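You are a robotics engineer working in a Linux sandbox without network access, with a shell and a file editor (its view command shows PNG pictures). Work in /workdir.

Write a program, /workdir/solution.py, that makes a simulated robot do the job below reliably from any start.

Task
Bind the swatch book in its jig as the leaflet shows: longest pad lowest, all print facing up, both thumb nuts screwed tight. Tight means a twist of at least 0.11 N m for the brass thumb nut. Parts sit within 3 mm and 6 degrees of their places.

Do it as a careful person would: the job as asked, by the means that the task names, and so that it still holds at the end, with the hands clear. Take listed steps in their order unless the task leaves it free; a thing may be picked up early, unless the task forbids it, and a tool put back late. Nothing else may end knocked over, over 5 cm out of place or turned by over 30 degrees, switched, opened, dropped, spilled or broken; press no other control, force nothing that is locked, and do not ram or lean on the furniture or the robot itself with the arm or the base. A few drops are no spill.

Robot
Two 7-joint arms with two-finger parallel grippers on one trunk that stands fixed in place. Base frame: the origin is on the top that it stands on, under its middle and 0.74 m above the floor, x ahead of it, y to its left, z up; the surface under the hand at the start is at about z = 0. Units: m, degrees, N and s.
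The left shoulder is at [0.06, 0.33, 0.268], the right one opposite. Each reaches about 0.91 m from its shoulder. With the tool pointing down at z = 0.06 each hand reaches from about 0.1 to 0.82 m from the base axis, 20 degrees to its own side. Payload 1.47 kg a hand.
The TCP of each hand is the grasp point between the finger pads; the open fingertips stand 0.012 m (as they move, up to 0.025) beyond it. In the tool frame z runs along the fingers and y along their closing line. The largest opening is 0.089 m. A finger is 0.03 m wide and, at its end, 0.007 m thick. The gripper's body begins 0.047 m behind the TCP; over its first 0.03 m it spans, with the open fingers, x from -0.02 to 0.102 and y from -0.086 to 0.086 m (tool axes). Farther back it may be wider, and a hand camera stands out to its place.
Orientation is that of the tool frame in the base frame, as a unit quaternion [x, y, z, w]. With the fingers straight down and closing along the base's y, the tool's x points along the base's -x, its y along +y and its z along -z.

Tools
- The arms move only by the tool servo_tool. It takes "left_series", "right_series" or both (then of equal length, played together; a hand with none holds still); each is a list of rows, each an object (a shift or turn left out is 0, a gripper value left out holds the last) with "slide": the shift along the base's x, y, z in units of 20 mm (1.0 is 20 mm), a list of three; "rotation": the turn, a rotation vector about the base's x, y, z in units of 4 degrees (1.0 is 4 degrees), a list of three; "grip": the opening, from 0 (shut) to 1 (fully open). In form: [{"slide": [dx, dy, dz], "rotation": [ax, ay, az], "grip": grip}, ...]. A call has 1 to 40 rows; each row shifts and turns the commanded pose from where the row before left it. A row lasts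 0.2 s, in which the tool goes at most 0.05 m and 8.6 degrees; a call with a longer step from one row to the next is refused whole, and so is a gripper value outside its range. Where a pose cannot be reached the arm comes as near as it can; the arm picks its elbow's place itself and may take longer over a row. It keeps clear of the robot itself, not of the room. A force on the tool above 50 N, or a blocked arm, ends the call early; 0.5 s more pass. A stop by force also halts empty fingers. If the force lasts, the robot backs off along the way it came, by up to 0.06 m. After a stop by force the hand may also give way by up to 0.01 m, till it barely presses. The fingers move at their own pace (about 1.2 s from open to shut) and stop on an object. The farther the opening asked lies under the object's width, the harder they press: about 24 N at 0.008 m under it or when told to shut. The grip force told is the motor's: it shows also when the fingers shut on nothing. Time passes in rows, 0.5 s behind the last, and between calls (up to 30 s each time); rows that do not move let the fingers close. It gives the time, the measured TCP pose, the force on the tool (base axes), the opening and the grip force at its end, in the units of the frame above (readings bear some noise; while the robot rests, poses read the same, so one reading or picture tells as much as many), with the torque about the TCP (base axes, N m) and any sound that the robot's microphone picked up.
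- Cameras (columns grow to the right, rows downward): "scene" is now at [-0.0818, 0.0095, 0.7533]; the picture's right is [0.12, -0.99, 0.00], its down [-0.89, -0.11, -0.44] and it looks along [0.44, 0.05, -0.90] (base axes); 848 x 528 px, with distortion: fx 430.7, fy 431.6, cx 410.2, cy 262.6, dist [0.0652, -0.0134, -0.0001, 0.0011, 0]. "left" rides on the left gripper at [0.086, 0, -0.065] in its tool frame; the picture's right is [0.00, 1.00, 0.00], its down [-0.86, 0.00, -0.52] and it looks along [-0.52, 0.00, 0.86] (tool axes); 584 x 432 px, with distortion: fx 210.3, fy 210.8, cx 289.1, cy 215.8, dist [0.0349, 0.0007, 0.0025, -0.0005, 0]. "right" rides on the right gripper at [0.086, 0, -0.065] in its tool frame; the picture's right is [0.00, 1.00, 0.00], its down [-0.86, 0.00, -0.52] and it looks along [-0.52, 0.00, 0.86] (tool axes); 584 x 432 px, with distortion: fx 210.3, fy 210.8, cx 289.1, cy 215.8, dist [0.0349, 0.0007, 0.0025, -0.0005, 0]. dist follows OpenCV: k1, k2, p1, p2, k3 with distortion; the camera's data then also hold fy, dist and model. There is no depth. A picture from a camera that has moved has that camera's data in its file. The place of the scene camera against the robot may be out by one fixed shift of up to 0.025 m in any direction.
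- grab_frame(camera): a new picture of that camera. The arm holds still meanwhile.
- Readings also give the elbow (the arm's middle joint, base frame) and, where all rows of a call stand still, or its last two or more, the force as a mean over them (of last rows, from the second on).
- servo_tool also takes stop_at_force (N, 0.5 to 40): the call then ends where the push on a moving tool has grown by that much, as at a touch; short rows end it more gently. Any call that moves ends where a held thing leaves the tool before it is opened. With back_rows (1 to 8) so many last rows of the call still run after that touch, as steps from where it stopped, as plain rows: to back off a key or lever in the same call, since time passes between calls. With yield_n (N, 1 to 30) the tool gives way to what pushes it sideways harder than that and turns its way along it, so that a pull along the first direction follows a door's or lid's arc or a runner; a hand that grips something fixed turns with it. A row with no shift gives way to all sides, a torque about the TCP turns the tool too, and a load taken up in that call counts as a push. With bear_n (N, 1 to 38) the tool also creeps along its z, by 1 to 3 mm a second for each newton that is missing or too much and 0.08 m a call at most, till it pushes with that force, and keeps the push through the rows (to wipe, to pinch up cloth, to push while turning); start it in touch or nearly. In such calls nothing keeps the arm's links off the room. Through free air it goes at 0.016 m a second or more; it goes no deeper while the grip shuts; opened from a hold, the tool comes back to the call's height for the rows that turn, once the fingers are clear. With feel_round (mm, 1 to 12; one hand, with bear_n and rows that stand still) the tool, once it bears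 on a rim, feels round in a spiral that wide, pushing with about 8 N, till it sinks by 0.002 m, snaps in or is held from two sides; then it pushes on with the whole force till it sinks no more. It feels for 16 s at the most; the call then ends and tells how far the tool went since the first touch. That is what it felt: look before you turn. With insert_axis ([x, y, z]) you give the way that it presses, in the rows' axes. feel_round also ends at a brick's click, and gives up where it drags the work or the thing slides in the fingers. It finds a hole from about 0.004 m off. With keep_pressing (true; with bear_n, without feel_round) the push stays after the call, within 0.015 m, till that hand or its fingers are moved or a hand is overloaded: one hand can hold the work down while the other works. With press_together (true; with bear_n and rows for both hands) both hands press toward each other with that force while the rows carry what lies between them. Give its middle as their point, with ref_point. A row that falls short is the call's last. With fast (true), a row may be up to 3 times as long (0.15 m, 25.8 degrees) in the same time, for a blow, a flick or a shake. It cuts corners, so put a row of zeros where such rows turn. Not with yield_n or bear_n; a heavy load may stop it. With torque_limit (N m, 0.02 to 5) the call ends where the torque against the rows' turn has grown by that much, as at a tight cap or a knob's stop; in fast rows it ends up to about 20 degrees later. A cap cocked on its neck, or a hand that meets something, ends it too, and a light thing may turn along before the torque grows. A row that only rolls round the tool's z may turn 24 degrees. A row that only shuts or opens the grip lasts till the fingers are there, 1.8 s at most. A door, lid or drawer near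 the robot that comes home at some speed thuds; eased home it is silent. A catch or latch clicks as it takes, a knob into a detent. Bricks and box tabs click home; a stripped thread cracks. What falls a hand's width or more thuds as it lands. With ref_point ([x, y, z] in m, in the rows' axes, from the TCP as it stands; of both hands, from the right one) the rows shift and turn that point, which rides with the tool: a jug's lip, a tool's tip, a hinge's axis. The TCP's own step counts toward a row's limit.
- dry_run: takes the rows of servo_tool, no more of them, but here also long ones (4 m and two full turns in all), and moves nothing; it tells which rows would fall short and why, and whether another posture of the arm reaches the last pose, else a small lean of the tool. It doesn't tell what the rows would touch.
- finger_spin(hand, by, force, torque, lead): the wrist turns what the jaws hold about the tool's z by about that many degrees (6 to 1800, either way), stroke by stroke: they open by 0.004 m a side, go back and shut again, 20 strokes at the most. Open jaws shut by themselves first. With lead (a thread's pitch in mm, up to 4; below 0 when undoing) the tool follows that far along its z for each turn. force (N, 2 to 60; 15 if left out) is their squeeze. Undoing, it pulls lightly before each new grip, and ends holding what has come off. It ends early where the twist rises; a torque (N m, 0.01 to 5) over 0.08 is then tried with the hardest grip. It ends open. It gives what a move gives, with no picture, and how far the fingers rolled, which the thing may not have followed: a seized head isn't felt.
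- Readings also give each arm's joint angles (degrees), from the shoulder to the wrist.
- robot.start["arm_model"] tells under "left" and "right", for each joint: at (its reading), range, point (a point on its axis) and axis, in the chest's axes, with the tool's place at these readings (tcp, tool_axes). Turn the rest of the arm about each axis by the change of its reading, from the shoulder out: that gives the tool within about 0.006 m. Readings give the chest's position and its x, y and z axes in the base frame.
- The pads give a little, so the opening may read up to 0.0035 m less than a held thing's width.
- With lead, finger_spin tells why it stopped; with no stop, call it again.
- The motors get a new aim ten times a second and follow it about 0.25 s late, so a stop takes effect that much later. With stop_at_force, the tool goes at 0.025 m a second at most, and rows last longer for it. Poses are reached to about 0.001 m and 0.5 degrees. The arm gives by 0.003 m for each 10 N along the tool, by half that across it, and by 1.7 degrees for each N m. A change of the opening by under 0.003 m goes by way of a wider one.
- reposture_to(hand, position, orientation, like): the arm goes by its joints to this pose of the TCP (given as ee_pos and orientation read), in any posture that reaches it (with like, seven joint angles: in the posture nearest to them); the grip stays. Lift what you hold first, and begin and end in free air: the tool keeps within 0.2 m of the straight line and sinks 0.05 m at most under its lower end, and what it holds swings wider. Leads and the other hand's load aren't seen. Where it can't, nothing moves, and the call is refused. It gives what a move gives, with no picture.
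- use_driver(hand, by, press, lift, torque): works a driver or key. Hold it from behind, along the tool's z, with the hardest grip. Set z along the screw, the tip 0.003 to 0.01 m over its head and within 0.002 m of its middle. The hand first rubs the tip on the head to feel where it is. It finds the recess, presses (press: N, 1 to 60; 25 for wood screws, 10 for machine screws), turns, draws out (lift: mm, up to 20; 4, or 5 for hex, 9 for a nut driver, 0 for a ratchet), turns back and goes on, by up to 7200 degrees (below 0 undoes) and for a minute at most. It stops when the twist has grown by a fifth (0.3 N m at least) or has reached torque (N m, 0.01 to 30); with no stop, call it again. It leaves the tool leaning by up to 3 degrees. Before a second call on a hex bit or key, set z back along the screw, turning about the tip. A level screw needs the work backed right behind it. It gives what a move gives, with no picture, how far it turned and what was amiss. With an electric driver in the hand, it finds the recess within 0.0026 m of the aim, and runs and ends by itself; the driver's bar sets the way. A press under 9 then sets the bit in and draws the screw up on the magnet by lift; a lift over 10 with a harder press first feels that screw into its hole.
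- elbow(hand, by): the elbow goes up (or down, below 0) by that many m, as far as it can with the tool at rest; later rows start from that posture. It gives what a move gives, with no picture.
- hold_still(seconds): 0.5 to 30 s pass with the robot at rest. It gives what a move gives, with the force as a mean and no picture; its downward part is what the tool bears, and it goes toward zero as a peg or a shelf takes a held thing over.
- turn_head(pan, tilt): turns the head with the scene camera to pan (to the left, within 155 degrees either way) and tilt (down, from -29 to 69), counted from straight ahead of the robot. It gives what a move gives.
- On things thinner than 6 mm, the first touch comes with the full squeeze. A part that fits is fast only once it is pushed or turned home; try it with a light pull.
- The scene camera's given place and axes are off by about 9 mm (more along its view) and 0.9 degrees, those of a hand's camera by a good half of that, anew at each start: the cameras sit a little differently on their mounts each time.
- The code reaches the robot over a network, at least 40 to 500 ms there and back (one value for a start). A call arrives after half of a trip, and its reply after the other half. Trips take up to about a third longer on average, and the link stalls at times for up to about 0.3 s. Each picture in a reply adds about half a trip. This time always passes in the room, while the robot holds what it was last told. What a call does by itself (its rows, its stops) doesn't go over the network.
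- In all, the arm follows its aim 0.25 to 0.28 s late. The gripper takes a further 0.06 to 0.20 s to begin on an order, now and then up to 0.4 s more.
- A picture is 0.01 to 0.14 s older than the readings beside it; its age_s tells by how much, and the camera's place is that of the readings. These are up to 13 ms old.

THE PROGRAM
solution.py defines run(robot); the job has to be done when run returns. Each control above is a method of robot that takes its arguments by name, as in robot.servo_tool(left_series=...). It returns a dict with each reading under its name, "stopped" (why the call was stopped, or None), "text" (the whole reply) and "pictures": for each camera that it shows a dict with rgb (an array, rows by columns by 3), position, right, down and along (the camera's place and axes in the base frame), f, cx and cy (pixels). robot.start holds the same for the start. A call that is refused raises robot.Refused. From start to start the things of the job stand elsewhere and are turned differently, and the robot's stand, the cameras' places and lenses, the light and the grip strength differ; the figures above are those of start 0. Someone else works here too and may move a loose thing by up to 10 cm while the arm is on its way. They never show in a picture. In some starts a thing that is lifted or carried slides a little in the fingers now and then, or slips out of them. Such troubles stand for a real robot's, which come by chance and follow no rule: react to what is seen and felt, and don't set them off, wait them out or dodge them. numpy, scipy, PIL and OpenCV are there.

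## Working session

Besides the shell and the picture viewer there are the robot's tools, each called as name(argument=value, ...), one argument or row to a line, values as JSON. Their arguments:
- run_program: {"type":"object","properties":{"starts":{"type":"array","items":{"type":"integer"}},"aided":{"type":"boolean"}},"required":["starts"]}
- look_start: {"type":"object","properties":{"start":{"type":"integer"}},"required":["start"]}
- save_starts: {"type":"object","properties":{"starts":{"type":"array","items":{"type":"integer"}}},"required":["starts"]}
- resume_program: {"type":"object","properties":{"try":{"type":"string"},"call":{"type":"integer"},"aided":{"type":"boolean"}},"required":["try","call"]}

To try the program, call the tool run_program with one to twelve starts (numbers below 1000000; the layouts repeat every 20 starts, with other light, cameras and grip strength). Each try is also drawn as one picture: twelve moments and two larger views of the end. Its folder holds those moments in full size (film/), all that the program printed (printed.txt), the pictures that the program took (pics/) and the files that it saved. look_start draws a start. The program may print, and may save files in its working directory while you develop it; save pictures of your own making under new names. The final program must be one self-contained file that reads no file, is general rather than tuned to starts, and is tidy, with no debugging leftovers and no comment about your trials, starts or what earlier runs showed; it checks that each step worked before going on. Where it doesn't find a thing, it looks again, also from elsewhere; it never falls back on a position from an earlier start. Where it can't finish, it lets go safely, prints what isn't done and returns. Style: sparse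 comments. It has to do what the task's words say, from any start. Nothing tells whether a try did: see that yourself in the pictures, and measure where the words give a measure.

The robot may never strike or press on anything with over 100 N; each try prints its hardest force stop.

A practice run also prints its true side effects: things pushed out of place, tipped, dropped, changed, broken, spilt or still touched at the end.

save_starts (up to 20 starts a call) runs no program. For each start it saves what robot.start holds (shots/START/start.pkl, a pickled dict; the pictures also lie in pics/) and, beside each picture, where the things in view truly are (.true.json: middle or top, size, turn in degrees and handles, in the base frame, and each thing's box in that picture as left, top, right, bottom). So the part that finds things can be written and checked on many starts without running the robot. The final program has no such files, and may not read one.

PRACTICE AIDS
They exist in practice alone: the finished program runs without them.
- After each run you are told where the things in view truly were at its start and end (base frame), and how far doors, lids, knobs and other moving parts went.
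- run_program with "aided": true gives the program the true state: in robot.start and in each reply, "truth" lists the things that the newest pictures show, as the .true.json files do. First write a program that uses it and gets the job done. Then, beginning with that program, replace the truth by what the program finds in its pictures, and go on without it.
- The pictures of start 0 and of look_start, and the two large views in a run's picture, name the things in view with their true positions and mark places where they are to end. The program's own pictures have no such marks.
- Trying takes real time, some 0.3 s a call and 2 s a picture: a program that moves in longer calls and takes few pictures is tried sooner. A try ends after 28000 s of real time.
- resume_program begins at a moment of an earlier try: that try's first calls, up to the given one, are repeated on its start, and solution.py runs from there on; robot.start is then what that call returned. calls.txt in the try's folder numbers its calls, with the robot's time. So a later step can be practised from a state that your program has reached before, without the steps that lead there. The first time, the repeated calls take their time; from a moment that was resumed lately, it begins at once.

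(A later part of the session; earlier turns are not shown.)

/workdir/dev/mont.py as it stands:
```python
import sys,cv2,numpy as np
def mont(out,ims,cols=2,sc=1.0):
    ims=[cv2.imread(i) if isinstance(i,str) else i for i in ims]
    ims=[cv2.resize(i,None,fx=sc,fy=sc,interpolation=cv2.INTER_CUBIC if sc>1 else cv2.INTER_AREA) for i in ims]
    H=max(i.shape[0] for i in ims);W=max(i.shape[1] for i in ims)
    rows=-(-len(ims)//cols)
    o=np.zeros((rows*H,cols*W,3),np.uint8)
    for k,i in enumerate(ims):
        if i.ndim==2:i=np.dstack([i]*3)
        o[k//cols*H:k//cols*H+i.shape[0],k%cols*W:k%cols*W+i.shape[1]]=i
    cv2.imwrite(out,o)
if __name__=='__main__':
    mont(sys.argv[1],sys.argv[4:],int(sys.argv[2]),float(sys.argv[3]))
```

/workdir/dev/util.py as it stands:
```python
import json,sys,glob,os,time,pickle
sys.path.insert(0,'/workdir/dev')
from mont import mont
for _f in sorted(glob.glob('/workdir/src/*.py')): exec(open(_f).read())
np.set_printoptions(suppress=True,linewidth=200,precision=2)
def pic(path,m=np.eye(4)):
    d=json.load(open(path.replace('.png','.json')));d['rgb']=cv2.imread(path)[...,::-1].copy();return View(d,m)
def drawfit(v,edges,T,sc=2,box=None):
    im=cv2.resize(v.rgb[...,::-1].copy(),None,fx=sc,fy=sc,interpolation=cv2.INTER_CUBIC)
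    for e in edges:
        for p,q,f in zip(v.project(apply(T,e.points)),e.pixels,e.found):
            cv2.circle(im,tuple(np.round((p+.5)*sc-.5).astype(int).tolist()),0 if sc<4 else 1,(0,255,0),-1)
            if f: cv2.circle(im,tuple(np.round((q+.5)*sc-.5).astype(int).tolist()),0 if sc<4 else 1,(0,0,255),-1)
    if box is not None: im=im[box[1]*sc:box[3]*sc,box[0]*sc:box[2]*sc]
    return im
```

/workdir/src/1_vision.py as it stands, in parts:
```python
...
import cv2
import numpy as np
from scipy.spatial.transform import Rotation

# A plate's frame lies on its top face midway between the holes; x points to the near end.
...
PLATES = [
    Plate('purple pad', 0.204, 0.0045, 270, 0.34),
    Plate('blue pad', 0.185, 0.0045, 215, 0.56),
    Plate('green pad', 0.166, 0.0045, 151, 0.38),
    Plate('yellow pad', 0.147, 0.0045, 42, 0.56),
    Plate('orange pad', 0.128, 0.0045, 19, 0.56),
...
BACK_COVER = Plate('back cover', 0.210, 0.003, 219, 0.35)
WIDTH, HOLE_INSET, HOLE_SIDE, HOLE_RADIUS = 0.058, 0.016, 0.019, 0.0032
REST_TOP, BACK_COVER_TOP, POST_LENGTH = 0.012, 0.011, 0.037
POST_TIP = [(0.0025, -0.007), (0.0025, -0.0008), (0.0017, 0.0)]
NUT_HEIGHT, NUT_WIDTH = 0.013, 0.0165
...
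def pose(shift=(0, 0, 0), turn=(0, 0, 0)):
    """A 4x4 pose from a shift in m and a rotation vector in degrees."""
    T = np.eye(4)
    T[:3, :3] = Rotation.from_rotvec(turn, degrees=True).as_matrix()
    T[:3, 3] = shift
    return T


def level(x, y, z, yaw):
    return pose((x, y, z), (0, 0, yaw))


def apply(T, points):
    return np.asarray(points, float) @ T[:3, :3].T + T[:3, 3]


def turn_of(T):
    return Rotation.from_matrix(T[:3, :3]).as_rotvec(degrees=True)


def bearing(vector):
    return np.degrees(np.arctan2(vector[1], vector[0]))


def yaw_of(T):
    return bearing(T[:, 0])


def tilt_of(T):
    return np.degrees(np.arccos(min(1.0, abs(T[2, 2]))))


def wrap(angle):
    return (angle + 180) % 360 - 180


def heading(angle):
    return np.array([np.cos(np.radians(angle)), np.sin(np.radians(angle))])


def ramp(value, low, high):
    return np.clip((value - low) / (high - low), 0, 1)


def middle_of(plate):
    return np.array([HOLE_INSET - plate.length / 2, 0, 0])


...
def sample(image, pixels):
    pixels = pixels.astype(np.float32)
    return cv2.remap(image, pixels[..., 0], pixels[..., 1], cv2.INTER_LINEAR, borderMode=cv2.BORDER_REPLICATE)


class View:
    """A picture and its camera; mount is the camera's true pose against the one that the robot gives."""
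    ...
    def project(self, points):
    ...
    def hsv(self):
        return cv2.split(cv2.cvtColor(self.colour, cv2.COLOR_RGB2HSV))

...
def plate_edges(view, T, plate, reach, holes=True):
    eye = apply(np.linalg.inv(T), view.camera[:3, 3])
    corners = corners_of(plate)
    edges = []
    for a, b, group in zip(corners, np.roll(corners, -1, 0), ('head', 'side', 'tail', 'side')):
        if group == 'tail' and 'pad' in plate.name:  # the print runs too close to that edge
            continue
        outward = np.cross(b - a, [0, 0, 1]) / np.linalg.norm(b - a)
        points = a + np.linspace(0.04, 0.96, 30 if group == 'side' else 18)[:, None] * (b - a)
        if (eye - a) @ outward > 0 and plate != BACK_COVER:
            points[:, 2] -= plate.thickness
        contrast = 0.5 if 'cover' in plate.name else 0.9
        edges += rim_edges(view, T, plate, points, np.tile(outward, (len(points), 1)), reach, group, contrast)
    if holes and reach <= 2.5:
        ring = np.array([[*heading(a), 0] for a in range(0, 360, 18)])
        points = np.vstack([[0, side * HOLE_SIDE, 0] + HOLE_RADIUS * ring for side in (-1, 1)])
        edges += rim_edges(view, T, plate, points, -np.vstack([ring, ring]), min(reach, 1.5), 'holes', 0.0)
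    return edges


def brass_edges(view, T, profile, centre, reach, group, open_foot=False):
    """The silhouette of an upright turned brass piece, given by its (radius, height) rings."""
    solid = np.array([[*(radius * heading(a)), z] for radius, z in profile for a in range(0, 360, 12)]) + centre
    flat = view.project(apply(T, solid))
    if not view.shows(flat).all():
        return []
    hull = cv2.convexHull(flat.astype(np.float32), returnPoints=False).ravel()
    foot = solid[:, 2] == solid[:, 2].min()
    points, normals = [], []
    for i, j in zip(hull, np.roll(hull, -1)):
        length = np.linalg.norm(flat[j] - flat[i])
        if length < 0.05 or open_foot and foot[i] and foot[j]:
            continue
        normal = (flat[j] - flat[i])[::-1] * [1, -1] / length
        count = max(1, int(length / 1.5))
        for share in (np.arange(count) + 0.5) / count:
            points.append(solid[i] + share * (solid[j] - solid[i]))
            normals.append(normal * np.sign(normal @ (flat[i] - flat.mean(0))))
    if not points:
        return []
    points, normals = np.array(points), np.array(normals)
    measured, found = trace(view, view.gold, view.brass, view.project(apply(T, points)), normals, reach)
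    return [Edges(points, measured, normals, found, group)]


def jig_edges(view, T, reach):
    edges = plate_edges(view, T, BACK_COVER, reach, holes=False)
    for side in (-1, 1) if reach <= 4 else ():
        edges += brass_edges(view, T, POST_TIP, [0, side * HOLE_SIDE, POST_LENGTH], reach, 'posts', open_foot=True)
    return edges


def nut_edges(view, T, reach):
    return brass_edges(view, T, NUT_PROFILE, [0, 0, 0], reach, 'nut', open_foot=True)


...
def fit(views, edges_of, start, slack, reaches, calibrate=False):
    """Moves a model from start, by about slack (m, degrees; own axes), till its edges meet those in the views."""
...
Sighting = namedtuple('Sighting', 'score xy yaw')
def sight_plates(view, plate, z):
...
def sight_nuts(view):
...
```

```bash
cd /workdir; cat > src/2_arm.py <<'E'


FLIP = pose(turn=(180, 0, 0))
CAMERA = pose((0.086, 0, -0.065), Rotation.from_euler('xyz', (-31.12, 0, 90), degrees=True).as_rotvec(degrees=True))
WIDE, OPEN, NARROW, SHUT = 1.0, 0.82, 0.38, 0.0
TRAVEL_HEIGHT, BASE_ROOM, TRUNK_ROOM = 0.10, 0.225, 0.19


def upright(xy, z, yaw):
    """The tool with its fingers down and its camera towards yaw."""
    return level(*xy[:2], z, yaw) @ FLIP


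def raised(T, height):
    return pose((0, 0, height)) @ T


def distance(a, b):
    return np.linalg.norm(np.subtract(a[:2], b[:2]))


def finger_length(gap):
    """How far the fingertips stand beyond the TCP at this opening."""
    return np.interp(gap, [0, 0.016, 0.027, 0.044, 0.058, 0.067, 0.076, 0.089],
                     [0.0245, 0.0254, 0.0253, 0.0238, 0.0217, 0.0197, 0.0169, 0.0123])


class Arm:
    """pose is where the tool is; aim is the commanded pose, about which it scatters from move to move."""

    def __init__(self, robot, side):
        self.robot, self.side = robot, side
        self.sign = 1 if side == 'left' else -1
        self.base = np.array([0.06, 0.33 * self.sign])
        self.mount, self.bias = np.eye(4), np.zeros(3)
        self.parked = False
        self.note(robot.start)

    def note(self, reply, expected=None):
        self.pose = pose(reply[self.side + '_ee_pos'] + self.bias)
        self.pose[:3, :3] = Rotation.from_quat(reply[self.side + '_orientation']).as_matrix()
        self.gap = reply[self.side + '_finger_gap']
        self.force = np.array(reply[self.side + '_contact_force'])
        self.joints = reply[self.side + '_joint angles']
        self.stopped = reply['stopped']
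        if 'sound' in reply['text'] or self.stopped: log('   ', self.side, reply['time_s'], np.round(self.pose[:3, 3], 4), self.force, [l[:110] for l in reply['text'].split('\n') if l.startswith(('sound', 'stopped'))])  #D
        if expected is None or self.stopped or np.abs(self.pose - expected).max() > 0.015:
            self.aim, self.readings = self.pose.copy(), 1
        else:
            miss = (self.pose - expected)[:3, 3]
            fresh = np.linalg.norm((expected - self.aim)[:3, 3]) > 0.025 or np.abs(miss).max() > 0.002
            self.readings = 1.3 if fresh else min(self.readings + 1, 4)
            self.aim = pose(miss / self.readings) @ expected

    def look(self):
        view = View(self.robot.grab_frame(camera=self.side)['pictures'][self.side], self.mount)
        seen = view.given @ inv(CAMERA)
        change = 0.6 * (seen - self.pose)[:3, 3]
        self.bias = self.bias + change
        self.pose = seen
        self.aim[:3, 3] += change
        self.aim[:3, :3] = seen[:3, :3]
        return view

    def roll(self, T):
        """The wrist's turn against the plane of the arm."""
        return wrap(yaw_of(T) - bearing(T[:2, 3] - self.base))

    def effort(self, T):
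        return distance(T[:, 3], self.base) + 0.1 * ramp(abs(self.roll(T)), 120, 170)

    def rows(self, way, step, turn_step=8):
        rows = []
        for a, b in zip([self.aim, *way], way):
            shift, turn = b[:3, 3] - a[:3, 3], turn_of(b @ inv(a))
            count = int(np.ceil(max(np.linalg.norm(shift) / step, np.linalg.norm(turn) / turn_step, 1e-6)))
            rows += [{'slide': (shift / count / 0.02).tolist(), 'rotation': (turn / count / 4).tolist()}] * count
        return rows

    def move(self, *way, step=0.03, grip=None, **limits):
        """Goes through the poses in straight lines; tells whether it got to the end."""
        rows = self.rows(way, step) + [{}]
        if grip is not None:
            rows[0] = dict(rows[0], grip=grip)
        for first in range(0, len(rows), 40):
            reply = self.robot.servo_tool(**{self.side + '_series': rows[first:first + 40]}, **limits)
            if reply['stopped']:
                break
        self.note(reply, way[-1])
        self.parked = False
        if not self.stopped and np.abs(self.pose - way[-1])[:3, 3].max() > 0.004: log('    SHORT', self.side, np.round(way[-1][:3, 3], 3), np.round((self.pose - way[-1])[:3, 3], 4), self.joints)  #D
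        return not self.stopped and np.linalg.norm((self.pose - way[-1])[:3, 3]) < 0.008

    def rise(self, z=TRAVEL_HEIGHT, **options):
        self.move(raised(self.aim, max(0, z - self.aim[2, 3])), **options)

    def grip(self, opening):
        self.note(self.robot.servo_tool(**{self.side + '_series': [{'grip': opening}]}), self.aim)

    def spin(self, by, **options):
        reply = self.robot.finger_spin(hand=self.side, by=by, **options)
        self.note(reply)
        log('  spin', options, reply['fingers rolled'], np.round(self.pose[:3, 3], 4), self.gap)  #D
        return reply['fingers rolled']

    def reaches(self, *way):
        rows = self.rows(way, 0.2, 60)
        text = self.robot.dry_run(**{self.side + '_series': rows})['text']
        if not text.startswith('every'): log('    dry', self.side, np.round(way[-1][:3, 3], 3), round(yaw_of(way[-1])), text[:140])  #D
        return text.startswith('every row is in reach')

    def clear_of_robot(self, xy):
        xy = np.array(xy[:2], float)
        for centre, room in [(self.base, BASE_ROOM), (self.base * [1, -1], BASE_ROOM), ((0, 0), TRUNK_ROOM)] * 3:
            if distance(xy, centre) < room:
                xy = centre + (xy - centre) * room / distance(xy, centre)
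        return xy

    def route(self, target):
        """Up, across around the robot's bases without winding the wrist over its stop, and down to the target."""
        start = self.aim
        low, high = (max(TRAVEL_HEIGHT, T[2, 3]) for T in (start, target))
        way = [raised(start, low - start[2, 3])] if low > start[2, 3] + 0.005 else []
        winding = self.roll(target) - self.roll(start)
        count = int(max(distance(start[:, 3], target[:, 3]) / 0.04, abs(winding) / 24))
        for share in np.linspace(0, 1, count + 2)[1:-1]:
            xy = self.clear_of_robot(start[:2, 3] + share * (target[:2, 3] - start[:2, 3]))
            yaw = self.roll(start) + share * winding + bearing(xy - self.base)
            way.append(upright(xy, low + share * (high - low), yaw))
        return way + ([raised(target, high - target[2, 3])] if high > target[2, 3] + 0.005 else []) + [target]

    def travel(self, target, **options):
        return self.move(*self.route(target), step=0.045, **options)

    def unfold(self, azimuth, radius, z, roll):
        """Goes by the joints to a pose in free air, with the elbow up."""
        if self.aim[2, 3] < 0.23 or self.aim[0, 3] > 0.42:
            xy = self.clear_of_robot([min(self.aim[0, 3], 0.40), self.aim[1, 3]])
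            self.travel(upright(xy, max(0.24, self.aim[2, 3]), yaw_of(self.aim)))
        target = upright(self.base + radius * heading(azimuth), z, azimuth + roll)
        like = [float(angle) for angle in (-self.sign * azimuth, 0, 0, 130, 0, 50, self.sign * roll)]
        orientation = Rotation.from_matrix(target[:3, :3]).as_quat().tolist()
        try:
            self.note(self.robot.reposture_to(hand=self.side, position=target[:3, 3].tolist(),
                                              orientation=orientation, like=like))
        except self.robot.Refused:
            log('    REFUSED', self.side, like, self.joints)  #D
            self.travel(target)
        self.parked = False

    def park(self):
        if not self.parked:
            self.unfold(60 * self.sign, 0.40, 0.30, 60)
            self.parked = True
E
cat > src/3_job.py <<'E'


class Setback(Exception):
    """A step did not work."""


LOOK_HEIGHT, LOOK_LIMIT = 0.13, 0.50
FINE = [10, 6, 4, 2.5, 2, 1.5]
PITCH, SNUG, TIGHT = 0.8, 0.14, 0.2


def lying(plate, xy, yaw, z):
    return level(*xy, z, yaw) @ pose(-middle_of(plate))


def along(yaw, wanted):
    """The direction of a line that is nearer to the wanted one."""
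    return wanted + wrap(2 * (yaw - wanted)) / 2


def fit_plate(view, plate, start, slack, reaches=FINE):
    return fit([view], lambda v, T, reach: plate_edges(v, T, plate, reach), start, slack, reaches)


def fit_upright(views, edges_of, start, slack=0.003, rise=1e-5, reaches=FINE[1:]):
    return fit(views, edges_of, start, [slack, slack, rise, 0.01, 0.01, 0.01], reaches)


def merit(found):
    return found.support.get('side', 0) + found.support.get('holes', 0)


def grasp_of(plate, T):
    """The tool's pose for gripping a plate across its middle, with the camera over its holes."""
    middle = T @ pose(middle_of(plate))
    if tilt_of(T) < 3:
        middle = level(*middle[:3, 3], yaw_of(T))
    grasp = middle @ pose((0, 0, finger_length(WIDTH) - plate.thickness - 0.0025)) @ FLIP
    tips = apply(grasp, [[x, y, finger_length(WIDTH)] for x in (-0.012, 0.012) for y in (-0.032, 0.032)])
    return raised(grasp, max(0, 0.001 - tips[:, 2].min()))


def clutter(view, T):
    """How much that is not bare table lies where the fingers come down at this tool pose."""
    spots = [[x, side * y, 0] for side in (-1, 1) for x in np.linspace(-0.02, 0.02, 9) for y in np.linspace(0.018, 0.046, 8)]
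    pixels = view.project(apply(level(*T[:2, 3], 0.006, yaw_of(T)), spots))
    weights = 1 + 3 * (np.abs(spots)[:, 1] < 0.032)
    return np.average(ramp(sample(view.hsv[1], pixels[None])[0], 0.14, 0.26), weights=weights)


class Job:
    def __init__(self, robot):
        self.robot = robot
        self.arms = [Arm(robot, 'left'), Arm(robot, 'right')]
        self.views, self.lookouts = [], 0
        self.jigs, self.hints = {}, {}
        self.bound, self.nuts = [], {}
        self.carried = None

    @property
    def stack(self):
        return sum(plate.thickness for plate in self.bound)

    @property
    def jig(self):
        return next(iter(self.jigs.values()))

    # Getting about and finding things

    def go(self, arm, target, **options):
        for other in self.arms:
            if other is not arm:
                other.park()
        if arm.parked or abs(arm.joints[2]) > 35:
            arm.unfold(np.clip(bearing(target[:2, 3] - arm.base), -45, 45), 0.33, 0.24, np.clip(arm.roll(target), -160, 160))
        return arm.travel(target, **options)

    def hands_for(self, xy, yaw):
        return sorted(self.arms, key=lambda arm: arm.effort(upright(xy, 0, yaw)))

    def look_at(self, arm, xy, yaw, z=LOOK_HEIGHT, grip=OPEN):
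        self.go(arm, upright(arm.clear_of_robot([min(xy[0], LOOK_LIMIT), xy[1]]), z, yaw), grip=grip)
        return arm.look()

    def look_around(self):
        """New pictures of the table by the head and both hands, each time from another place."""
        x, y, yaw = [(0.33, 0.29, 90), (0.30, 0.10, 90), (0.30, 0.52, 90), (0.36, 0.20, 10)][self.lookouts % 4]
        self.lookouts += 1
        for arm in self.arms:
            arm.park()
        self.views = [View(self.robot.grab_frame(camera='scene')['pictures']['scene'])]
        for arm in self.arms:
            self.views.append(self.look_at(arm, (x, y * arm.sign), yaw, 0.30, WIDE))

    def search(self, name, sight, examine):
        """Examines the sightings of a thing, the best first, and looks around anew till one is confirmed."""
        for lap in range(5):
            if lap or not self.views:
                self.look_around()
            sightings = sorted((s for view in self.views for s in sight(view)), key=lambda s: -s.score)
            if name in self.hints:
                sightings.insert(0, self.hints.pop(name))
            tried = []
            for seen in sightings:
                if len(tried) < 4 and 0.03 < seen.xy[0] < 0.72 and all(distance(seen.xy, xy) > 0.04 for xy in tried):
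                    tried.append(seen.xy)
                    log(name, 'lap', lap, round(seen.score, 2), np.round(seen.xy, 3), round(seen.yaw))  #D
                    found = examine(seen)
                    if found:
                        return found
        raise Setback(f'the {name} was not found')

    def attempt(self, step, *arguments, tries=7):
        for remaining in reversed(range(tries)):
            try:
                return step(*arguments)
            except (Setback, self.robot.Refused) as trouble:
                print(f'Setback: {trouble}')
                self.let_go()
                if not remaining:
                    raise Setback(str(trouble))

    def let_go(self):
        """Puts what a hand still carries back where it came from, and lifts the hands clear."""
        if self.carried:
            (arm, grasp, opening), self.carried = self.carried, None
            if arm.gap > 0.008:
                arm.travel(raised(grasp, 0.04))
                arm.move(grasp, step=0.003, stop_at_force=4)
            arm.grip(opening)
        for arm in self.arms:
            if arm.aim[2, 3] < TRAVEL_HEIGHT - 0.01:
                arm.rise()

    # The jig

    def find_jig(self):
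        sight = lambda view: sight_plates(view, BACK_COVER, BACK_COVER_TOP)
        guess = self.search('back cover', sight, self.examine_jig)
        for arm in reversed(self.arms):
            self.attempt(self.calibrate, arm, guess, tries=3)

    def jig_in(self, view, xy):
        fits = [fit([view], jig_edges, lying(BACK_COVER, seen.xy, seen.yaw + turn, BACK_COVER_TOP),
                    [0.008, 0.008, 1e-4, 0.05, 0.05, 3], FINE[:4])
                for seen in sight_plates(view, BACK_COVER, BACK_COVER_TOP)[:2] if distance(seen.xy, xy) < 0.06
                for turn in (0, 180)]
        for found in fits: show('  jig?', found)  #D
        fits = [found for found in fits if found.support.get('side', 0) > 0.5 and found.support.get('posts', 0) > 0.15]
        return max(fits, key=lambda found: found.support['posts']).pose if fits else None

    def examine_jig(self, seen):
        found = self.jig_in(self.look_at(self.arms[1], seen.xy, along(seen.yaw, 90), 0.15), seen.xy)
        return None if found is None else [found]

    def calibrate(self, arm, guess):
        """Measures the posts and how the hand's camera sits on its mount, from five places."""
        jig, views = guess[0], []
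        for back, z, turn in ((0.07, 0.15, 0), (0.04, 0.12, -80), (-0.01, 0.09, 0), (0.04, 0.085, 0), (0.08, 0.085, 0)):
            yaw = yaw_of(jig) + turn
            views.append(self.look_at(arm, jig[:2, 3] - back * heading(yaw), yaw, z))
            if len(views) == 1:
                found = self.jig_in(views[0], apply(jig, middle_of(BACK_COVER)))
                jig = jig if found is None else found
        found = fit(views, jig_edges, jig, [0.008, 0.008, 1e-4, 0.05, 0.05, 3], [20, 14] + FINE, calibrate=True)
        show('jig ' + arm.side, found); log('  mount', np.round(found.mount[:3, 3] * 1e3, 2), np.round(turn_of(found.mount), 2))  #D
        if min(found.support.get('side', 0), found.support.get('head', 0), 1.5 * found.support.get('posts', 0)) < 0.6:
            raise Setback(f'the {arm.side} camera could not measure the posts')
        arm.mount, self.jigs[arm] = found.mount, found.pose

    # Pads and cover

    def find_plate(self, plate):
        top = REST_TOP + plate.thickness
        return self.search(plate.name, lambda view: sight_plates(view, plate, top), lambda seen: self.examine_plate(plate, seen))

    def examine_plate(self, plate, seen):
        top = REST_TOP + plate.thickness
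        for z in (LOOK_HEIGHT, LOOK_HEIGHT, 0.17, 0.11):
            yaw = along(seen.yaw, yaw_of(self.jig))
            arm = self.hands_for(seen.xy, yaw)[0]
            view = self.look_at(arm, seen.xy, yaw, z)
            near = [s for s in sight_plates(view, plate, top) if distance(s.xy, seen.xy) < 0.2]
            if not near:
                return None
            seen = near[0]
            found = max((fit_plate(view, plate, lying(plate, seen.xy, seen.yaw + turn, top), [0.006, 0.006, 0.012, 5, 5, 3], [14] + FINE)
                         for turn in (0, 180)), key=merit)
            show('  hover', found)  #D
            if merit(found) > 1.25 and found.pose[2, 3] < 0.07:
                self.hints[plate.name] = Sighting(1, apply(found.pose, middle_of(plate))[:2], yaw_of(found.pose))
                return arm, found.pose, view

    def draw_out(self, arm, plate, T, view, shift):
        """Slides a plate sideways along its rails with the fingertips, after any plate that is in its way."""
        middle = apply(T, middle_of(plate))
        outward = shift / np.linalg.norm(shift)
        for other in PLATES[len(self.bound):]:
            for seen in sight_plates(view, other, middle[2])[:other != plate]:
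                ahead, aside = (seen.xy - middle[:2]) @ outward, (seen.xy - middle[:2]) @ T[:2, 0]
                lacking = np.linalg.norm(shift) + WIDTH + 0.024 - ahead
                if seen.score > 0.4 and ahead > 0.03 and abs(aside) < 0.1 and lacking > 0.004:
                    self.draw_out(arm, other, *self.find_plate(other)[1:], outward * (lacking + 0.006))
                    return
        log('  draw out', plate.name, np.round(shift, 3))  #D
        self.look_at(arm, middle[:2] + 0.06 * outward, yaw_of(T), grip=SHUT)
        for lean in (25, 35, 45):
            leaning = pose(middle, lean * np.array([-outward[1], outward[0], 0])) @ level(0, 0, 0, yaw_of(T)) @ FLIP
            touch = leaning @ pose((0, 0, -finger_length(0)))
            way = [pose((*(0.04 * outward), 0.05)) @ touch, raised(touch, 0.014)]
            if arm.reaches(*way, touch, pose((*shift, 0)) @ touch):
                break
        else:
            raise Setback(f'the {plate.name} is out of reach')
        arm.move(*way)
        if not arm.move(raised(touch, -0.003), step=0.0015, stop_at_force=2.5):
            pressed = raised(arm.aim, -0.0012)
            arm.move(pressed, pose((*shift, 0)) @ pressed, step=0.005)
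            log('  dragged', arm.force)  #D
        arm.move(pose((*(0.01 * outward), 0.05)) @ arm.aim)
        self.hints[plate.name] = Sighting(1, middle[:2] + shift, yaw_of(T))

    def pick_plate(self, plate):
        for _ in range(6):
            arm, T, view = self.find_plate(plate)
            grasp = grasp_of(plate, T)
            offset = grasp[:2, 3] - arm.base
            if arm.reaches(*arm.route(raised(grasp, 0.035)), grasp):
                break
            if np.linalg.norm(offset) > 0.21:
                arm = next(other for other in self.arms if other is not arm)
                self.look_at(arm, grasp[:2, 3], yaw_of(T))
                if arm.reaches(*arm.route(raised(grasp, 0.035)), grasp):
                    break
                raise Setback(f'the {plate.name} is out of reach')
            outward = T[:2, 1] * np.sign(T[:2, 1] @ offset)
            needed = np.sqrt(0.205 ** 2 - min(0.2, abs(T[:2, 0] @ offset)) ** 2) - outward @ offset
            self.draw_out(arm, plate, T, view, outward * np.clip(needed, 0.02, 0.1))
        else:
            raise Setback(f'the {plate.name} could not be brought into reach')
        arm.travel(raised(grasp, 0.035), grip=OPEN)
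        found = fit_plate(arm.look(), plate, T, [0.003, 0.003, 0.003, 2, 2, 2])
        show('  low', found)  #D
        if merit(found) < 1.1 or distance(found.pose[:, 3], T[:, 3]) > 0.005:
            raise Setback(f'the {plate.name} has moved')
        grasp = grasp_of(plate, found.pose)
        arm.move(raised(grasp, 0.018))
        if not arm.move(grasp, step=0.004, stop_at_force=5):
            raise Setback(f'the fingers met something at the {plate.name}')
        arm.grip(0.5)
        self.carried = arm, grasp, OPEN
        if abs(arm.gap - WIDTH) > 0.004:
            self.carried = None
            arm.grip(OPEN)
            raise Setback(f'the {plate.name} was not gripped')
        return arm, inv(arm.pose) @ found.pose

    def in_hand(self, arm, plate, held):
        """Measures how the plate sits in the fingers now."""
        view = arm.look()
        if arm.gap < WIDTH - 0.006:
            self.carried = None
            self.hints[plate.name] = Sighting(1, arm.pose[:2, 3], yaw_of(arm.pose))
            arm.grip(OPEN)
            raise Setback(f'the {plate.name} slipped out of the fingers')
        middle = pose(middle_of(plate))
        for slide, sink, pitch in [(0, 0, 0), (0.008, 0, 0), (-0.008, 0, 0), (0, 0, 10), (0, 0, -10), (0, 0, 22), (0, 0, -22)]:
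            start = arm.pose @ held @ middle @ pose((slide, 0, -sink), (0, pitch, 0)) @ inv(middle)
            found = fit_plate(view, plate, start, [0.006, 0.002, 0.006, 1.5, 6, 1], [24, 16] + FINE)
            now = inv(arm.pose) @ found.pose
            log('  held', np.round((FLIP @ now @ middle)[:3, 3] * 1e3, 1), np.round(turn_of(FLIP @ now), 1), 'off', np.round((inv(self.jigs[arm]) @ found.pose)[:3, 3] * 1e3, 1), brief(found), arm.gap)  #D
            if merit(found) > 1.2:
                return now
        raise Setback(f'the {plate.name} sits badly in the fingers')

    def bind(self, plate):
        arm, held = self.pick_plate(plate)
        jig = self.jigs[arm]
        at = lambda height: raised(jig, height + plate.thickness) @ inv(held)
        height = lambda: (inv(jig) @ arm.pose @ held)[2, 3] - plate.thickness
        arm.travel(at(POST_LENGTH + 0.03))
        for nudge in ((0, 0), (0, 0), (0.001, 0), (-0.001, 0), (0, 0.001), (0, -0.001)):
            jig = self.jigs[arm] @ pose((*nudge, 0))
            held = self.in_hand(arm, plate, held)
            if tilt_of(held) > 15:
                raise Setback(f'the {plate.name} has tipped in the fingers')
            if arm.move(at(POST_LENGTH + 0.014)) and arm.move(at(POST_LENGTH + 0.01)):
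                held = self.in_hand(arm, plate, held)
                if arm.move(at(POST_LENGTH + 0.006)) and arm.move(at(POST_LENGTH + 0.003)):
                    arm.move(at(self.stack + 0.002), step=0.002, stop_at_force=6)
                    held = self.in_hand(arm, plate, held)
                    if height() < POST_LENGTH - 0.003 and distance((arm.pose @ held)[:, 3], jig[:, 3]) < 0.003:
                        break
                    arm.move(raised(arm.aim, POST_LENGTH + 0.014 - height()))
        else:
            raise Setback(f'the {plate.name} did not go onto the posts')
        for _ in range(3):
            if height() > self.stack + 0.004:
                arm.move(at(self.stack + 0.002), step=0.002, stop_at_force=8)
        log('  release at', round((height() - self.stack) * 1e3, 1), arm.force)  #D
        self.carried = None
        arm.grip(OPEN)
        self.seat(arm, plate)
        self.bound.append(plate)

    def seat(self, arm, plate):
        """Checks that the plate lies flat and straight on the stack, and puts that right."""
        place = raised(self.jigs[arm], self.stack + plate.thickness)
        self.hints[plate.name] = Sighting(1, apply(place, middle_of(plate))[:2], yaw_of(place))
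        for remaining in (3, 2, 1, 0):
            view = self.look_at(arm, apply(place, middle_of(plate)), yaw_of(place), TRAVEL_HEIGHT)
            found = fit_plate(view, plate, place, [0.003, 0.003, 0.006, 1.5, 3, 2], [16] + FINE)
            error = inv(place) @ found.pose
            log('  seat', np.round(error[:3, 3] * 1e3, 1), np.round(turn_of(error), 1), brief(found))  #D
            if merit(found) < 0.8 or np.linalg.norm(error[:2, 3]) > 0.003:
                break
            if error[2, 3] > 0.0025:
                arm.move(upright(apply(place, [-0.022, 0, 0]), TRAVEL_HEIGHT, yaw_of(place)), grip=SHUT)
                arm.grip(SHUT)
                arm.move(raised(arm.aim, place[2, 3] + finger_length(0) - arm.aim[2, 3]), step=0.004, stop_at_force=8)
                arm.rise()
            elif abs(yaw_of(error)) * plate.length > 0.16 and remaining:
                grasp = raised(grasp_of(plate, place), 0.003)
                arm.move(raised(grasp, 0.012))
                arm.move(grasp, step=0.003, stop_at_force=5)
                arm.grip(0.6)
                arm.grip(OPEN)
            else:
                return
        raise Setback(f'the {plate.name} is not seated on the stack')

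    # Thumb nuts

    def in_jig(self, xy):
        x, y, _ = apply(inv(self.jig), [*xy[:2], 0])
        return -0.205 < x < 0.03 and abs(y) < 0.042

    def loose_nuts(self, view):
        return [seen for seen in sight_nuts(view) if not self.in_jig(seen.xy)]

    def examine_nut(self, seen):
        """A nut on the table is in the same place from two viewpoints; a picture of one is not."""
        arm = self.hands_for(seen.xy, 90)[0]
        before = None
        for back, z in ((0.0, LOOK_HEIGHT), (0.06, 0.12), (0.02, LOOK_HEIGHT), (0.07, 0.12)):
            view = self.look_at(arm, seen.xy - [0, back], 90, z, WIDE)
            near = sorted(self.loose_nuts(view), key=lambda s: distance(s.xy, seen.xy))
            fits = [fit_upright([view], nut_edges, level(*s.xy, 0, 0)) for s in near[:3] if distance(s.xy, seen.xy) < 0.14]
            for found in fits: show('  nut?', found)  #D
            fits = [found.pose for found in fits if found.support.get('nut', 0) > 0.55]
            if not fits:
                return None
            if before is not None and distance(fits[0][:, 3], before[:, 3]) < 0.002:
                self.hints['thumb nut'] = Sighting(1, fits[0][:2, 3], 0)
                return fits[0], view
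            before, seen = fits[0], Sighting(1, fits[0][:2, 3], 0)

    def nut_grasps(self, T, view):
        """Hands and yaws for gripping a nut, the roomiest first."""
        choices = []
        for arm in self.arms:
            for yaw in range(0, 360, 30):
                grasp = upright(T[:2, 3], finger_length(NUT_WIDTH) + 0.004, yaw)
                camera = apply(grasp, [0.1, 0, 0])
                cramped = ramp(camera[0], 0.44, 0.62) + ramp(distance(camera, arm.clear_of_robot(camera)), 0, 0.15)
                cramped += ramp(distance(T[:, 3], arm.base), 0.2, 0.16) + ramp(abs(arm.roll(grasp)), 150, 175)
                choices.append((arm.effort(grasp) + 3 * clutter(view, grasp) + 0.5 * cramped, arm, grasp))
        choices.sort(key=lambda choice: choice[0])
        first = choices[0][1]
        return [c[1:] for c in choices if c[1] is first][:4] + [c[1:] for c in choices if c[1] is not first][:4]

    def pick_nut(self):
        T, view = self.search('thumb nut', self.loose_nuts, self.examine_nut)
        for arm, grasp in self.nut_grasps(T, view):
            if arm.parked:
                self.look_at(arm, T[:2, 3], yaw_of(grasp))
            if arm.reaches(*arm.route(raised(grasp, 0.03)), grasp):
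                break
        else:
            raise Setback('the thumb nut is out of reach')
        log('  nut grasp', arm.side, round(yaw_of(grasp)), round(float(clutter(view, grasp)), 2))  #D
        arm.travel(raised(grasp, 0.08), grip=NARROW)
        for above in (0.025, 0.012, 0.0):
            if not arm.move(raised(grasp, above), step=0.005, stop_at_force=5):
                raise Setback('the hand met something at the thumb nut')
            found = fit_upright([arm.look()], nut_edges, T)
            show('  nut', found)  #D
            if found.support.get('nut', 0) < 0.45 or distance(found.pose[:, 3], T[:, 3]) > 0.004:
                raise Setback('the thumb nut has moved')
            T = found.pose
            grasp = upright(T[:2, 3], grasp[2, 3], yaw_of(grasp))
        held = (inv(arm.pose) @ T)[:3, 3] * [1, 0, 1]
        arm.grip(SHUT)
        if abs(arm.gap - NUT_WIDTH) > 0.0025:
            arm.grip(NARROW)
            raise Setback('the thumb nut was not gripped')
        self.carried = arm, grasp, NARROW
        return arm, held

    def nut_in_hand(self, arm, held):
        view = arm.look()
        if arm.gap < NUT_WIDTH - 0.005:
            self.carried = None
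            self.hints['thumb nut'] = Sighting(1, arm.pose[:2, 3], 0)
            arm.grip(NARROW)
            raise Setback('the thumb nut slipped out of the fingers')
        found = fit_upright([view], nut_edges, arm.pose @ pose(held) @ FLIP)
        now = (inv(arm.pose) @ found.pose)[:3, 3]
        log('  nut held', np.round(held * 1e3, 1), np.round(now * 1e3, 1), brief(found), arm.gap)  #D
        return view, now

    def put_nut(self, side):
        arm, held = self.pick_nut()
        self.nut_in_hand(arm, held)
        post = self.jigs[arm] @ pose((0, side * HOLE_SIDE, POST_LENGTH))
        at = lambda x, y, z: post @ pose((x, y, z)) @ FLIP @ pose(-held)
        arm.travel(at(-0.012, 0, 0.02))
        view, _ = self.nut_in_hand(arm, held)
        found = fit_upright([view], post_edges, post, 0.001, reaches=FINE[2:])
        log('  post', np.round((inv(post) @ found.pose)[:2, 3] * 1e3, 2), brief(found))  #D
        if found.support.get('posts', 0) > 0.6:
            post = found.pose
        for x, y in [(0, 0), (0, 0)] + [0.0012 * heading(angle) for angle in (0, 180, 90, 270)]:
            for z in (0.01, 0.006, 0.003):
                arm.move(at(x, y, z))
            self.nut_in_hand(arm, held)
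            arm.move(at(x, y, -0.005), step=0.001, stop_at_force=4)
            depth = post[2, 3] - apply(arm.pose, held)[2]
            log('  nut depth', round(depth * 1e3, 2), np.round((inv(post) @ arm.pose @ pose(held))[:2, 3] * 1e3, 2))  #D
            if depth > 0.0014:
                break
        else:
            raise Setback('the thumb nut did not go onto its post')
        self.carried = None
        self.hints.pop('thumb nut', None)
        self.nuts[side] = arm, post
        self.screw(side, SNUG)

    def screw(self, side, torque):
        """Turns a nut till the twist has risen to the torque."""
        arm, post = self.nuts[side]
        lowest = self.jigs[arm][2, 3] + self.stack + finger_length(NUT_WIDTH) + 0.004
        if distance(arm.aim[:, 3], post[:, 3]) > 0.004 or arm.aim[2, 3] > lowest + 0.015:
            self.go(arm, upright(post[:2, 3], lowest + 0.018, yaw_of(post)), grip=NARROW)
            arm.move(upright(post[:2, 3], lowest, yaw_of(post)), step=0.005, stop_at_force=5)
        for _ in range(6):
            arm.spin(900, torque=torque, lead=PITCH)
            if arm.stopped:
                break
            arm.move(upright(post[:2, 3], max(lowest, arm.aim[2, 3]), yaw_of(arm.aim)))
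        arm.rise(grip=NARROW)

    def run(self):
        try:
            self.find_jig()
            for plate in PLATES:
                self.attempt(self.bind, plate)
            for side in (-1, 1):
                self.attempt(self.put_nut, side)
            for side in (1, -1):
                self.screw(side, TIGHT)
            audit(self)  #D
            print('The swatch book is bound and both thumb nuts are tight.')
        except Setback as trouble:
            missing = [plate.name for plate in PLATES[len(self.bound):]] + ['thumb nut'] * (2 - len(self.nuts))
            print(f'Stopped: {trouble}. Not done: {", ".join(missing)}.')
        for arm in self.arms:
            arm.park()


def run(robot):
    Job(robot).run()
E
python3 - <<'E'
s=open('/workdir/src/1_vision.py').read()
s=s.replace("import numpy as np\n","import numpy as np\nfrom numpy.linalg import inv\n").replace("np.linalg.inv(","inv(")
s=s.replace('''def jig_edges(view, T, reach):''','''def post_edges(view, T, reach, top=(0, 0, 0)):
    return brass_edges(view, T, POST_TIP, top, reach, 'posts')


def jig_edges(view, T, reach):''')
s=s.replace("edges += brass_edges(view, T, POST_TIP, [0, side * HOLE_SIDE, POST_LENGTH], reach, 'posts', open_foot=True)","edges += post_edges(view, T, reach, [0, side * HOLE_SIDE, POST_LENGTH])")
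s=s.replace(", reach, 'nut', open_foot=True)",", reach, 'nut')").replace("reach, group, open_foot=False):","reach, group):").replace("or open_foot and foot[i]","or foot[i]")
s=s.replace('given by its (radius, height) rings."""','given by its (radius, height) rings, without its foot."""')
open('/workdir/src/1_vision.py','w').write(s)
E
cat > dev/debug.py <<'E'


np.set_printoptions(suppress=True, linewidth=220)
def log(*a): print(*a)
def brief(F): return ' '.join(f'{k[:2]}{v:.2f}' for k, v in F.support.items())
def show(name, F):
    print(name, np.round(F.pose[:3, 3] * 1e3, 1), np.round(turn_of(inv(level(0, 0, 0, yaw_of(F.pose))) @ F.pose)[:2], 1), round(yaw_of(F.pose), 1), brief(F))
def audit(job):
    pass
E
cat > build.sh <<'E'
#!/bin/bash
# build.sh [final|extra.py]
cd /workdir
if [ "$1" = final ]; then cat src/*.py | grep -v '#D$' > solution.py; else cat src/*.py dev/debug.py $1 > solution.py; fi
python3 -c "import solution"
E
chmod +x build.sh; ./build.sh; sed -i 's#^np.set_print#exec(open("/workdir/dev/debug.py").read())\nnp.set_print#' dev/util.py
```

```text
(no output)
```

run_program(
  starts=[18,19],
)

```text
start 18: the program ran to its end; ended at 788 s after 325 calls; force stops 0; side effects: none; picture: runs/012_start18/film.png
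truly, at the start (base frame, m): purple card pad middle [0.254, -0.351, 0.014], turned -88.0 degrees; blue card pad middle [0.369, 0.304, 0.014], turned -86.0 degrees; green card pad middle [0.189, 0.29, 0.014], turned -86.0 degrees; yellow card pad middle [0.344, -0.348, 0.014], turned -88.0 degrees; orange card pad middle [0.279, 0.297, 0.014], turned -86.0 degrees; pink card pad middle [0.164, -0.355, 0.014], turned -88.0 degrees; front cover middle [0.437, -0.044, 0.014], turned -58.0 degrees; brass thumb nut middle [0.189, -0.051, 0.007], turned 110.0 degrees; brass thumb nut middle [0.55, 0.178, 0.007], turned 166.0 degrees; card rest middle [0.279, 0.297, 0.006], turned -86.0 degrees; cover rest middle [0.437, -0.044, 0.006], turned -58.0 degrees; back cover middle [0.31, -0.03, 0.028], turned -90.0 degrees; leaflet middle [0.647, -0.12, 0.133], turned -93.0 degrees; cover board carton middle [0.7, 0.41, 0.045], turned -88.0 degrees
truly, at the end (base frame, m): purple card pad middle [0.31, -0.027, 0.013], turned -90.0 degrees; blue card pad middle [0.311, -0.017, 0.018], turned -90.0 degrees; green card pad middle [0.311, -0.007, 0.022], turned -90.0 degrees; yellow card pad middle [0.311, 0.002, 0.027], turned -90.0 degrees; orange card pad middle [0.311, 0.011, 0.031], turned -90.0 degrees; pink card pad middle [0.311, 0.021, 0.036], turned -89.0 degrees; front cover middle [0.311, 0.03, 0.039], turned -89.0 degrees; brass thumb nut middle [0.291, 0.059, 0.047], turned 177.0 degrees; brass thumb nut middle [0.329, 0.059, 0.047], turned 25.0 degrees; card rest middle [0.254, -0.351, 0.006], turned -88.0 degrees
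. -0.] -0.0 nu1.00
  nut [548.8 178.5   0. ] [-0. -0.] -0.0 nu0.97
  nut [549.  178.9   0. ] [-0. -0.] 0.0 nu0.86
  nut held [-0.4  0.  30.3] [-0.7  0.  30.3] nu0.95 0.017
  nut held [-0.4  0.  30.3] [-0.8  0.1 30.3] nu0.45 0.017
  post [ 0.48 -0.48] po1.00
  nut held [-0.4  0.  30.3] [-0.9  0.1 30.3] nu0.34 0.017
    left 389.6 [0.3288 0.0607 0.0757] [-0.1 -0.3 -0.4] ['stopped in row 8 (left hand): the force on the tool changed by as much as was asked; the commanded pose now li']
  nut depth 2.62 [0.4  0.05]
  spin {'torque': 0.14, 'lead': 0.8} 900.0 [0.3291 0.06   0.0729] 0.0258
  spin {'torque': 0.14, 'lead': 0.8} 900.0 [0.328  0.0602 0.0703] 0.0258
    left 538.8 [0.3292 0.0598 0.069 ] [-0.1 -0.5 -0.1] ['stopped: the twist at the wrist rose to the torque asked for']
  spin {'torque': 0.14, 'lead': 0.8} 365.0 [0.3292 0.0598 0.069 ] 0.0258
thumb nut lap 0 0.68 [0.546 0.181] 0
thumb nut lap 0 0.53 [ 0.606 -0.115] 0
  nut? [650.6 -55.4  -0. ] [ 0. -0.] -0.0 nu0.25
  nut? [664.7   4.8   0. ] [0. 0.] 0.0 
thumb nut lap 0 0.49 [ 0.183 -0.05 ] 0
  nut? [188.7 -50.4  -0. ] [-0.  0.] -0.0 nu0.95
  nut? [188.6 -50.6   0. ] [-0. -0.] 0.0 nu1.00
  nut grasp right 0 0.0
  nut [188.4 -51.    0. ] [-0.  0.] 0.0 nu1.00
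  nut [188.1 -50.9   0. ] [-0. -0.] -0.0 nu0.97
  nut [188.4 -51.    0. ] [-0.  0.] -0.0 nu0.82
  nut held [ 0.6 -0.  30. ] [-0.9  0.1 30. ] nu0.76 0.0164
  nut held [ 0.6 -0.  30. ] [-1. -0. 30.] nu0.53 0.0164
  post [ 0.82 -0.47] po1.00
  nut held [ 0.6 -0.  30. ] [-1.2 -0.  30. ] nu0.53 0.0164
    right 583.8 [0.291  0.0593 0.0748] [ 0.1 -1.3  0.5] ['stopped in row 10 (right hand): the force on the tool changed by as much as was asked; the commanded pose now ']
  nut depth 3.23 [0.01 0.1 ]
  spin {'torque': 0.14, 'lead': 0.8} 900.0 [0.2911 0.0596 0.0729] 0.0256
  spin {'torque': 0.14, 'lead': 0.8} 900.0 [0.2901 0.0594 0.0709] 0.0256
    right 739.2 [0.2904 0.0594 0.07  ] [0.7 0.3 0.2] ['stopped: the twist at the wrist rose to the torque asked for']
  spin {'torque': 0.14, 'lead': 0.8} 364.0 [0.2904 0.0594 0.07  ] 0.0256
    right 756.6 [0.2912 0.0603 0.0712] [ 0.8 -1.1 -0.2] ['stopped: the twist at the wrist rose to the torque asked for']
  spin {'torque': 0.2, 'lead': 0.8} 11.0 [0.2912 0.0603 0.0712] 0.0262
    left 781.4 [0.3284 0.0589 0.0702] [-0.4  0.   0. ] ['stopped: the twist at the wrist rose to the torque asked for']
  spin {'torque': 0.2, 'lead': 0.8} 22.0 [0.3284 0.0589 0.0702] 0.0263
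The swatch book is bound and both thumb nuts are tight.

start 19: the program ran to its end; ended at 820 s after 313 calls; force stops 0; side effects: none; picture: runs/012_start19/film.png
truly, at the start (base frame, m): purple card pad middle [0.319, -0.344, 0.014], turned -57.0 degrees; blue card pad middle [0.445, 0.267, 0.014], turned -108.0 degrees; green card pad middle [0.274, 0.323, 0.014], turned -108.0 degrees; yellow card pad middle [0.394, -0.295, 0.014], turned -57.0 degrees; orange card pad middle [0.359, 0.295, 0.014], turned -108.0 degrees; pink card pad middle [0.244, -0.393, 0.014], turned -57.0 degrees; front cover middle [0.457, -0.12, 0.014], turned -108.0 degrees; brass thumb nut middle [0.619, 0.231, 0.007], turned -20.0 degrees; brass thumb nut middle [0.404, 0.001, 0.007], turned 170.0 degrees; card rest middle [0.359, 0.295, 0.006], turned -108.0 degrees; cover rest middle [0.457, -0.12, 0.006], turned -108.0 degrees; back cover middle [0.31, -0.03, 0.028], turned -90.0 degrees; leaflet middle [0.615, -0.13, 0.133], turned -90.0 degrees; card rest middle [0.319, -0.344, 0.006], turned -57.0 degrees; cover board carton middle [0.7, 0.41, 0.045], turned -88.0 degrees
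truly, at the end (base frame, m): purple card pad middle [0.311, -0.026, 0.013], turned -90.0 degrees; blue card pad middle [0.311, -0.017, 0.018], turned -90.0 degrees; green card pad middle [0.311, -0.007, 0.022], turned -90.0 degrees; yellow card pad middle [0.31, 0.002, 0.027], turned -91.0 degrees; orange card pad middle [0.31, 0.012, 0.031], turned -91.0 degrees; pink card pad middle [0.31, 0.021, 0.036], turned -91.0 degrees; front cover middle [0.31, 0.031, 0.039], turned -91.0 degrees; brass thumb nut middle [0.33, 0.059, 0.047], turned -166.0 degrees; brass thumb nut middle [0.292, 0.059, 0.047], turned 29.0 degrees; card rest middle [0.319, -0.344, 0.006], turned -57.0 degrees
 0.] 0.0 nu1.00
  nut? [619.  230.5  -0. ] [-0. -0.] -0.0 nu1.00
  nut grasp left -150 0.0
  nut [619.1 230.2   0. ] [-0. -0.] -0.0 nu1.00
  nut [618.8 230.2   0. ] [-0. -0.] -0.0 nu1.00
  nut [619.1 230.2   0. ] [-0. -0.] -0.0 nu1.00
  nut held [ 0.1 -0.  29.8] [-0.2 -0.3 29.8] nu0.78 0.0167
  nut held [ 0.1 -0.  29.8] [-0.1  0.2 29.8] nu0.61 0.0167
  post [1.44 0.13] po1.00
  nut held [ 0.1 -0.  29.8] [-0.1  0.2 29.8] nu0.61 0.0167
    left 345.9 [0.329  0.0595 0.0751] [ 0.5 -3.3 -0.3] ['stopped in row 9 (left hand): the force on the tool changed by as much as was asked; the commanded pose now li']
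  nut depth 2.68 [-0.25 -0.68]
  spin {'torque': 0.14, 'lead': 0.8} 900.0 [0.3285 0.0591 0.0723] 0.0266
  spin {'torque': 0.14, 'lead': 0.8} 900.0 [0.3283 0.0584 0.0699] 0.0256
    left 494.2 [0.3285 0.0592 0.0689] [-0.6  0.1 -0.1] ['stopped: the twist at the wrist rose to the torque asked for']
  spin {'torque': 0.14, 'lead': 0.8} 380.0 [0.3285 0.0592 0.0689] 0.0256
thumb nut lap 0 0.77 [0.61  0.225] 0
thumb nut lap 0 0.58 [ 0.445 -0.009] 0
  nut? [404.2   0.1  -0. ] [-0.  0.] -0.0 nu0.95
  nut? [404.6   0.2   0. ] [ 0. -0.] -0.0 nu1.00
  nut grasp left -150 0.0
  nut [404.1  -0.3   0. ] [-0. -0.] -0.0 nu1.00
  nut [403.8  -0.2   0. ] [ 0. -0.] -0.0 nu1.00
  nut [404.2  -0.2   0. ] [0. 0.] 0.0 nu1.00
  nut held [-0.1  0.  30.3] [-0.7  0.1 30.3] nu0.92 0.0161
  nut held [-0.1  0.  30.3] [-0.8  0.2 30.3] nu0.56 0.0161
  post [0.14 0.05] po1.00
  nut held [-0.1  0.  30.3] [-0.8  0.1 30.3] nu0.58 0.0161
    left 547.2 [0.2908 0.0585 0.0755] [-0.6 -0.7 -0.2] ['stopped in row 8 (left hand): the force on the tool changed by as much as was asked; the commanded pose now li']
  nut depth 2.8 [ 0.01 -0.23]
  spin {'torque': 0.14, 'lead': 0.8} 900.0 [0.2903 0.0584 0.0731] 0.0258
  spin {'torque': 0.14, 'lead': 0.8} 900.0 [0.2911 0.0583 0.0708] 0.0258
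    left 695.1 [0.2901 0.0587 0.0696] [-0.4 -0.4 -0.1] ['stopped: the twist at the wrist rose to the torque asked for']
  spin {'torque': 0.14, 'lead': 0.8} 390.0 [0.2901 0.0587 0.0696] 0.0258
    left 744.7 [0.2906 0.0587 0.0693] [ 0.5 -0.1  0.5] ['stopped: the twist at the wrist rose to the torque asked for']
  spin {'torque': 0.2, 'lead': 0.8} 421.0 [0.2906 0.0587 0.0693] 0.026
    left 814.9 [0.3292 0.059  0.0686] [-0.7  0.9  0.5] ['stopped: the twist at the wrist rose to the torque asked for']
  spin {'torque': 0.2, 'lead': 0.8} 513.0 [0.3292 0.059  0.0686] 0.0253
The swatch book is bound and both thumb nuts are tight.
```

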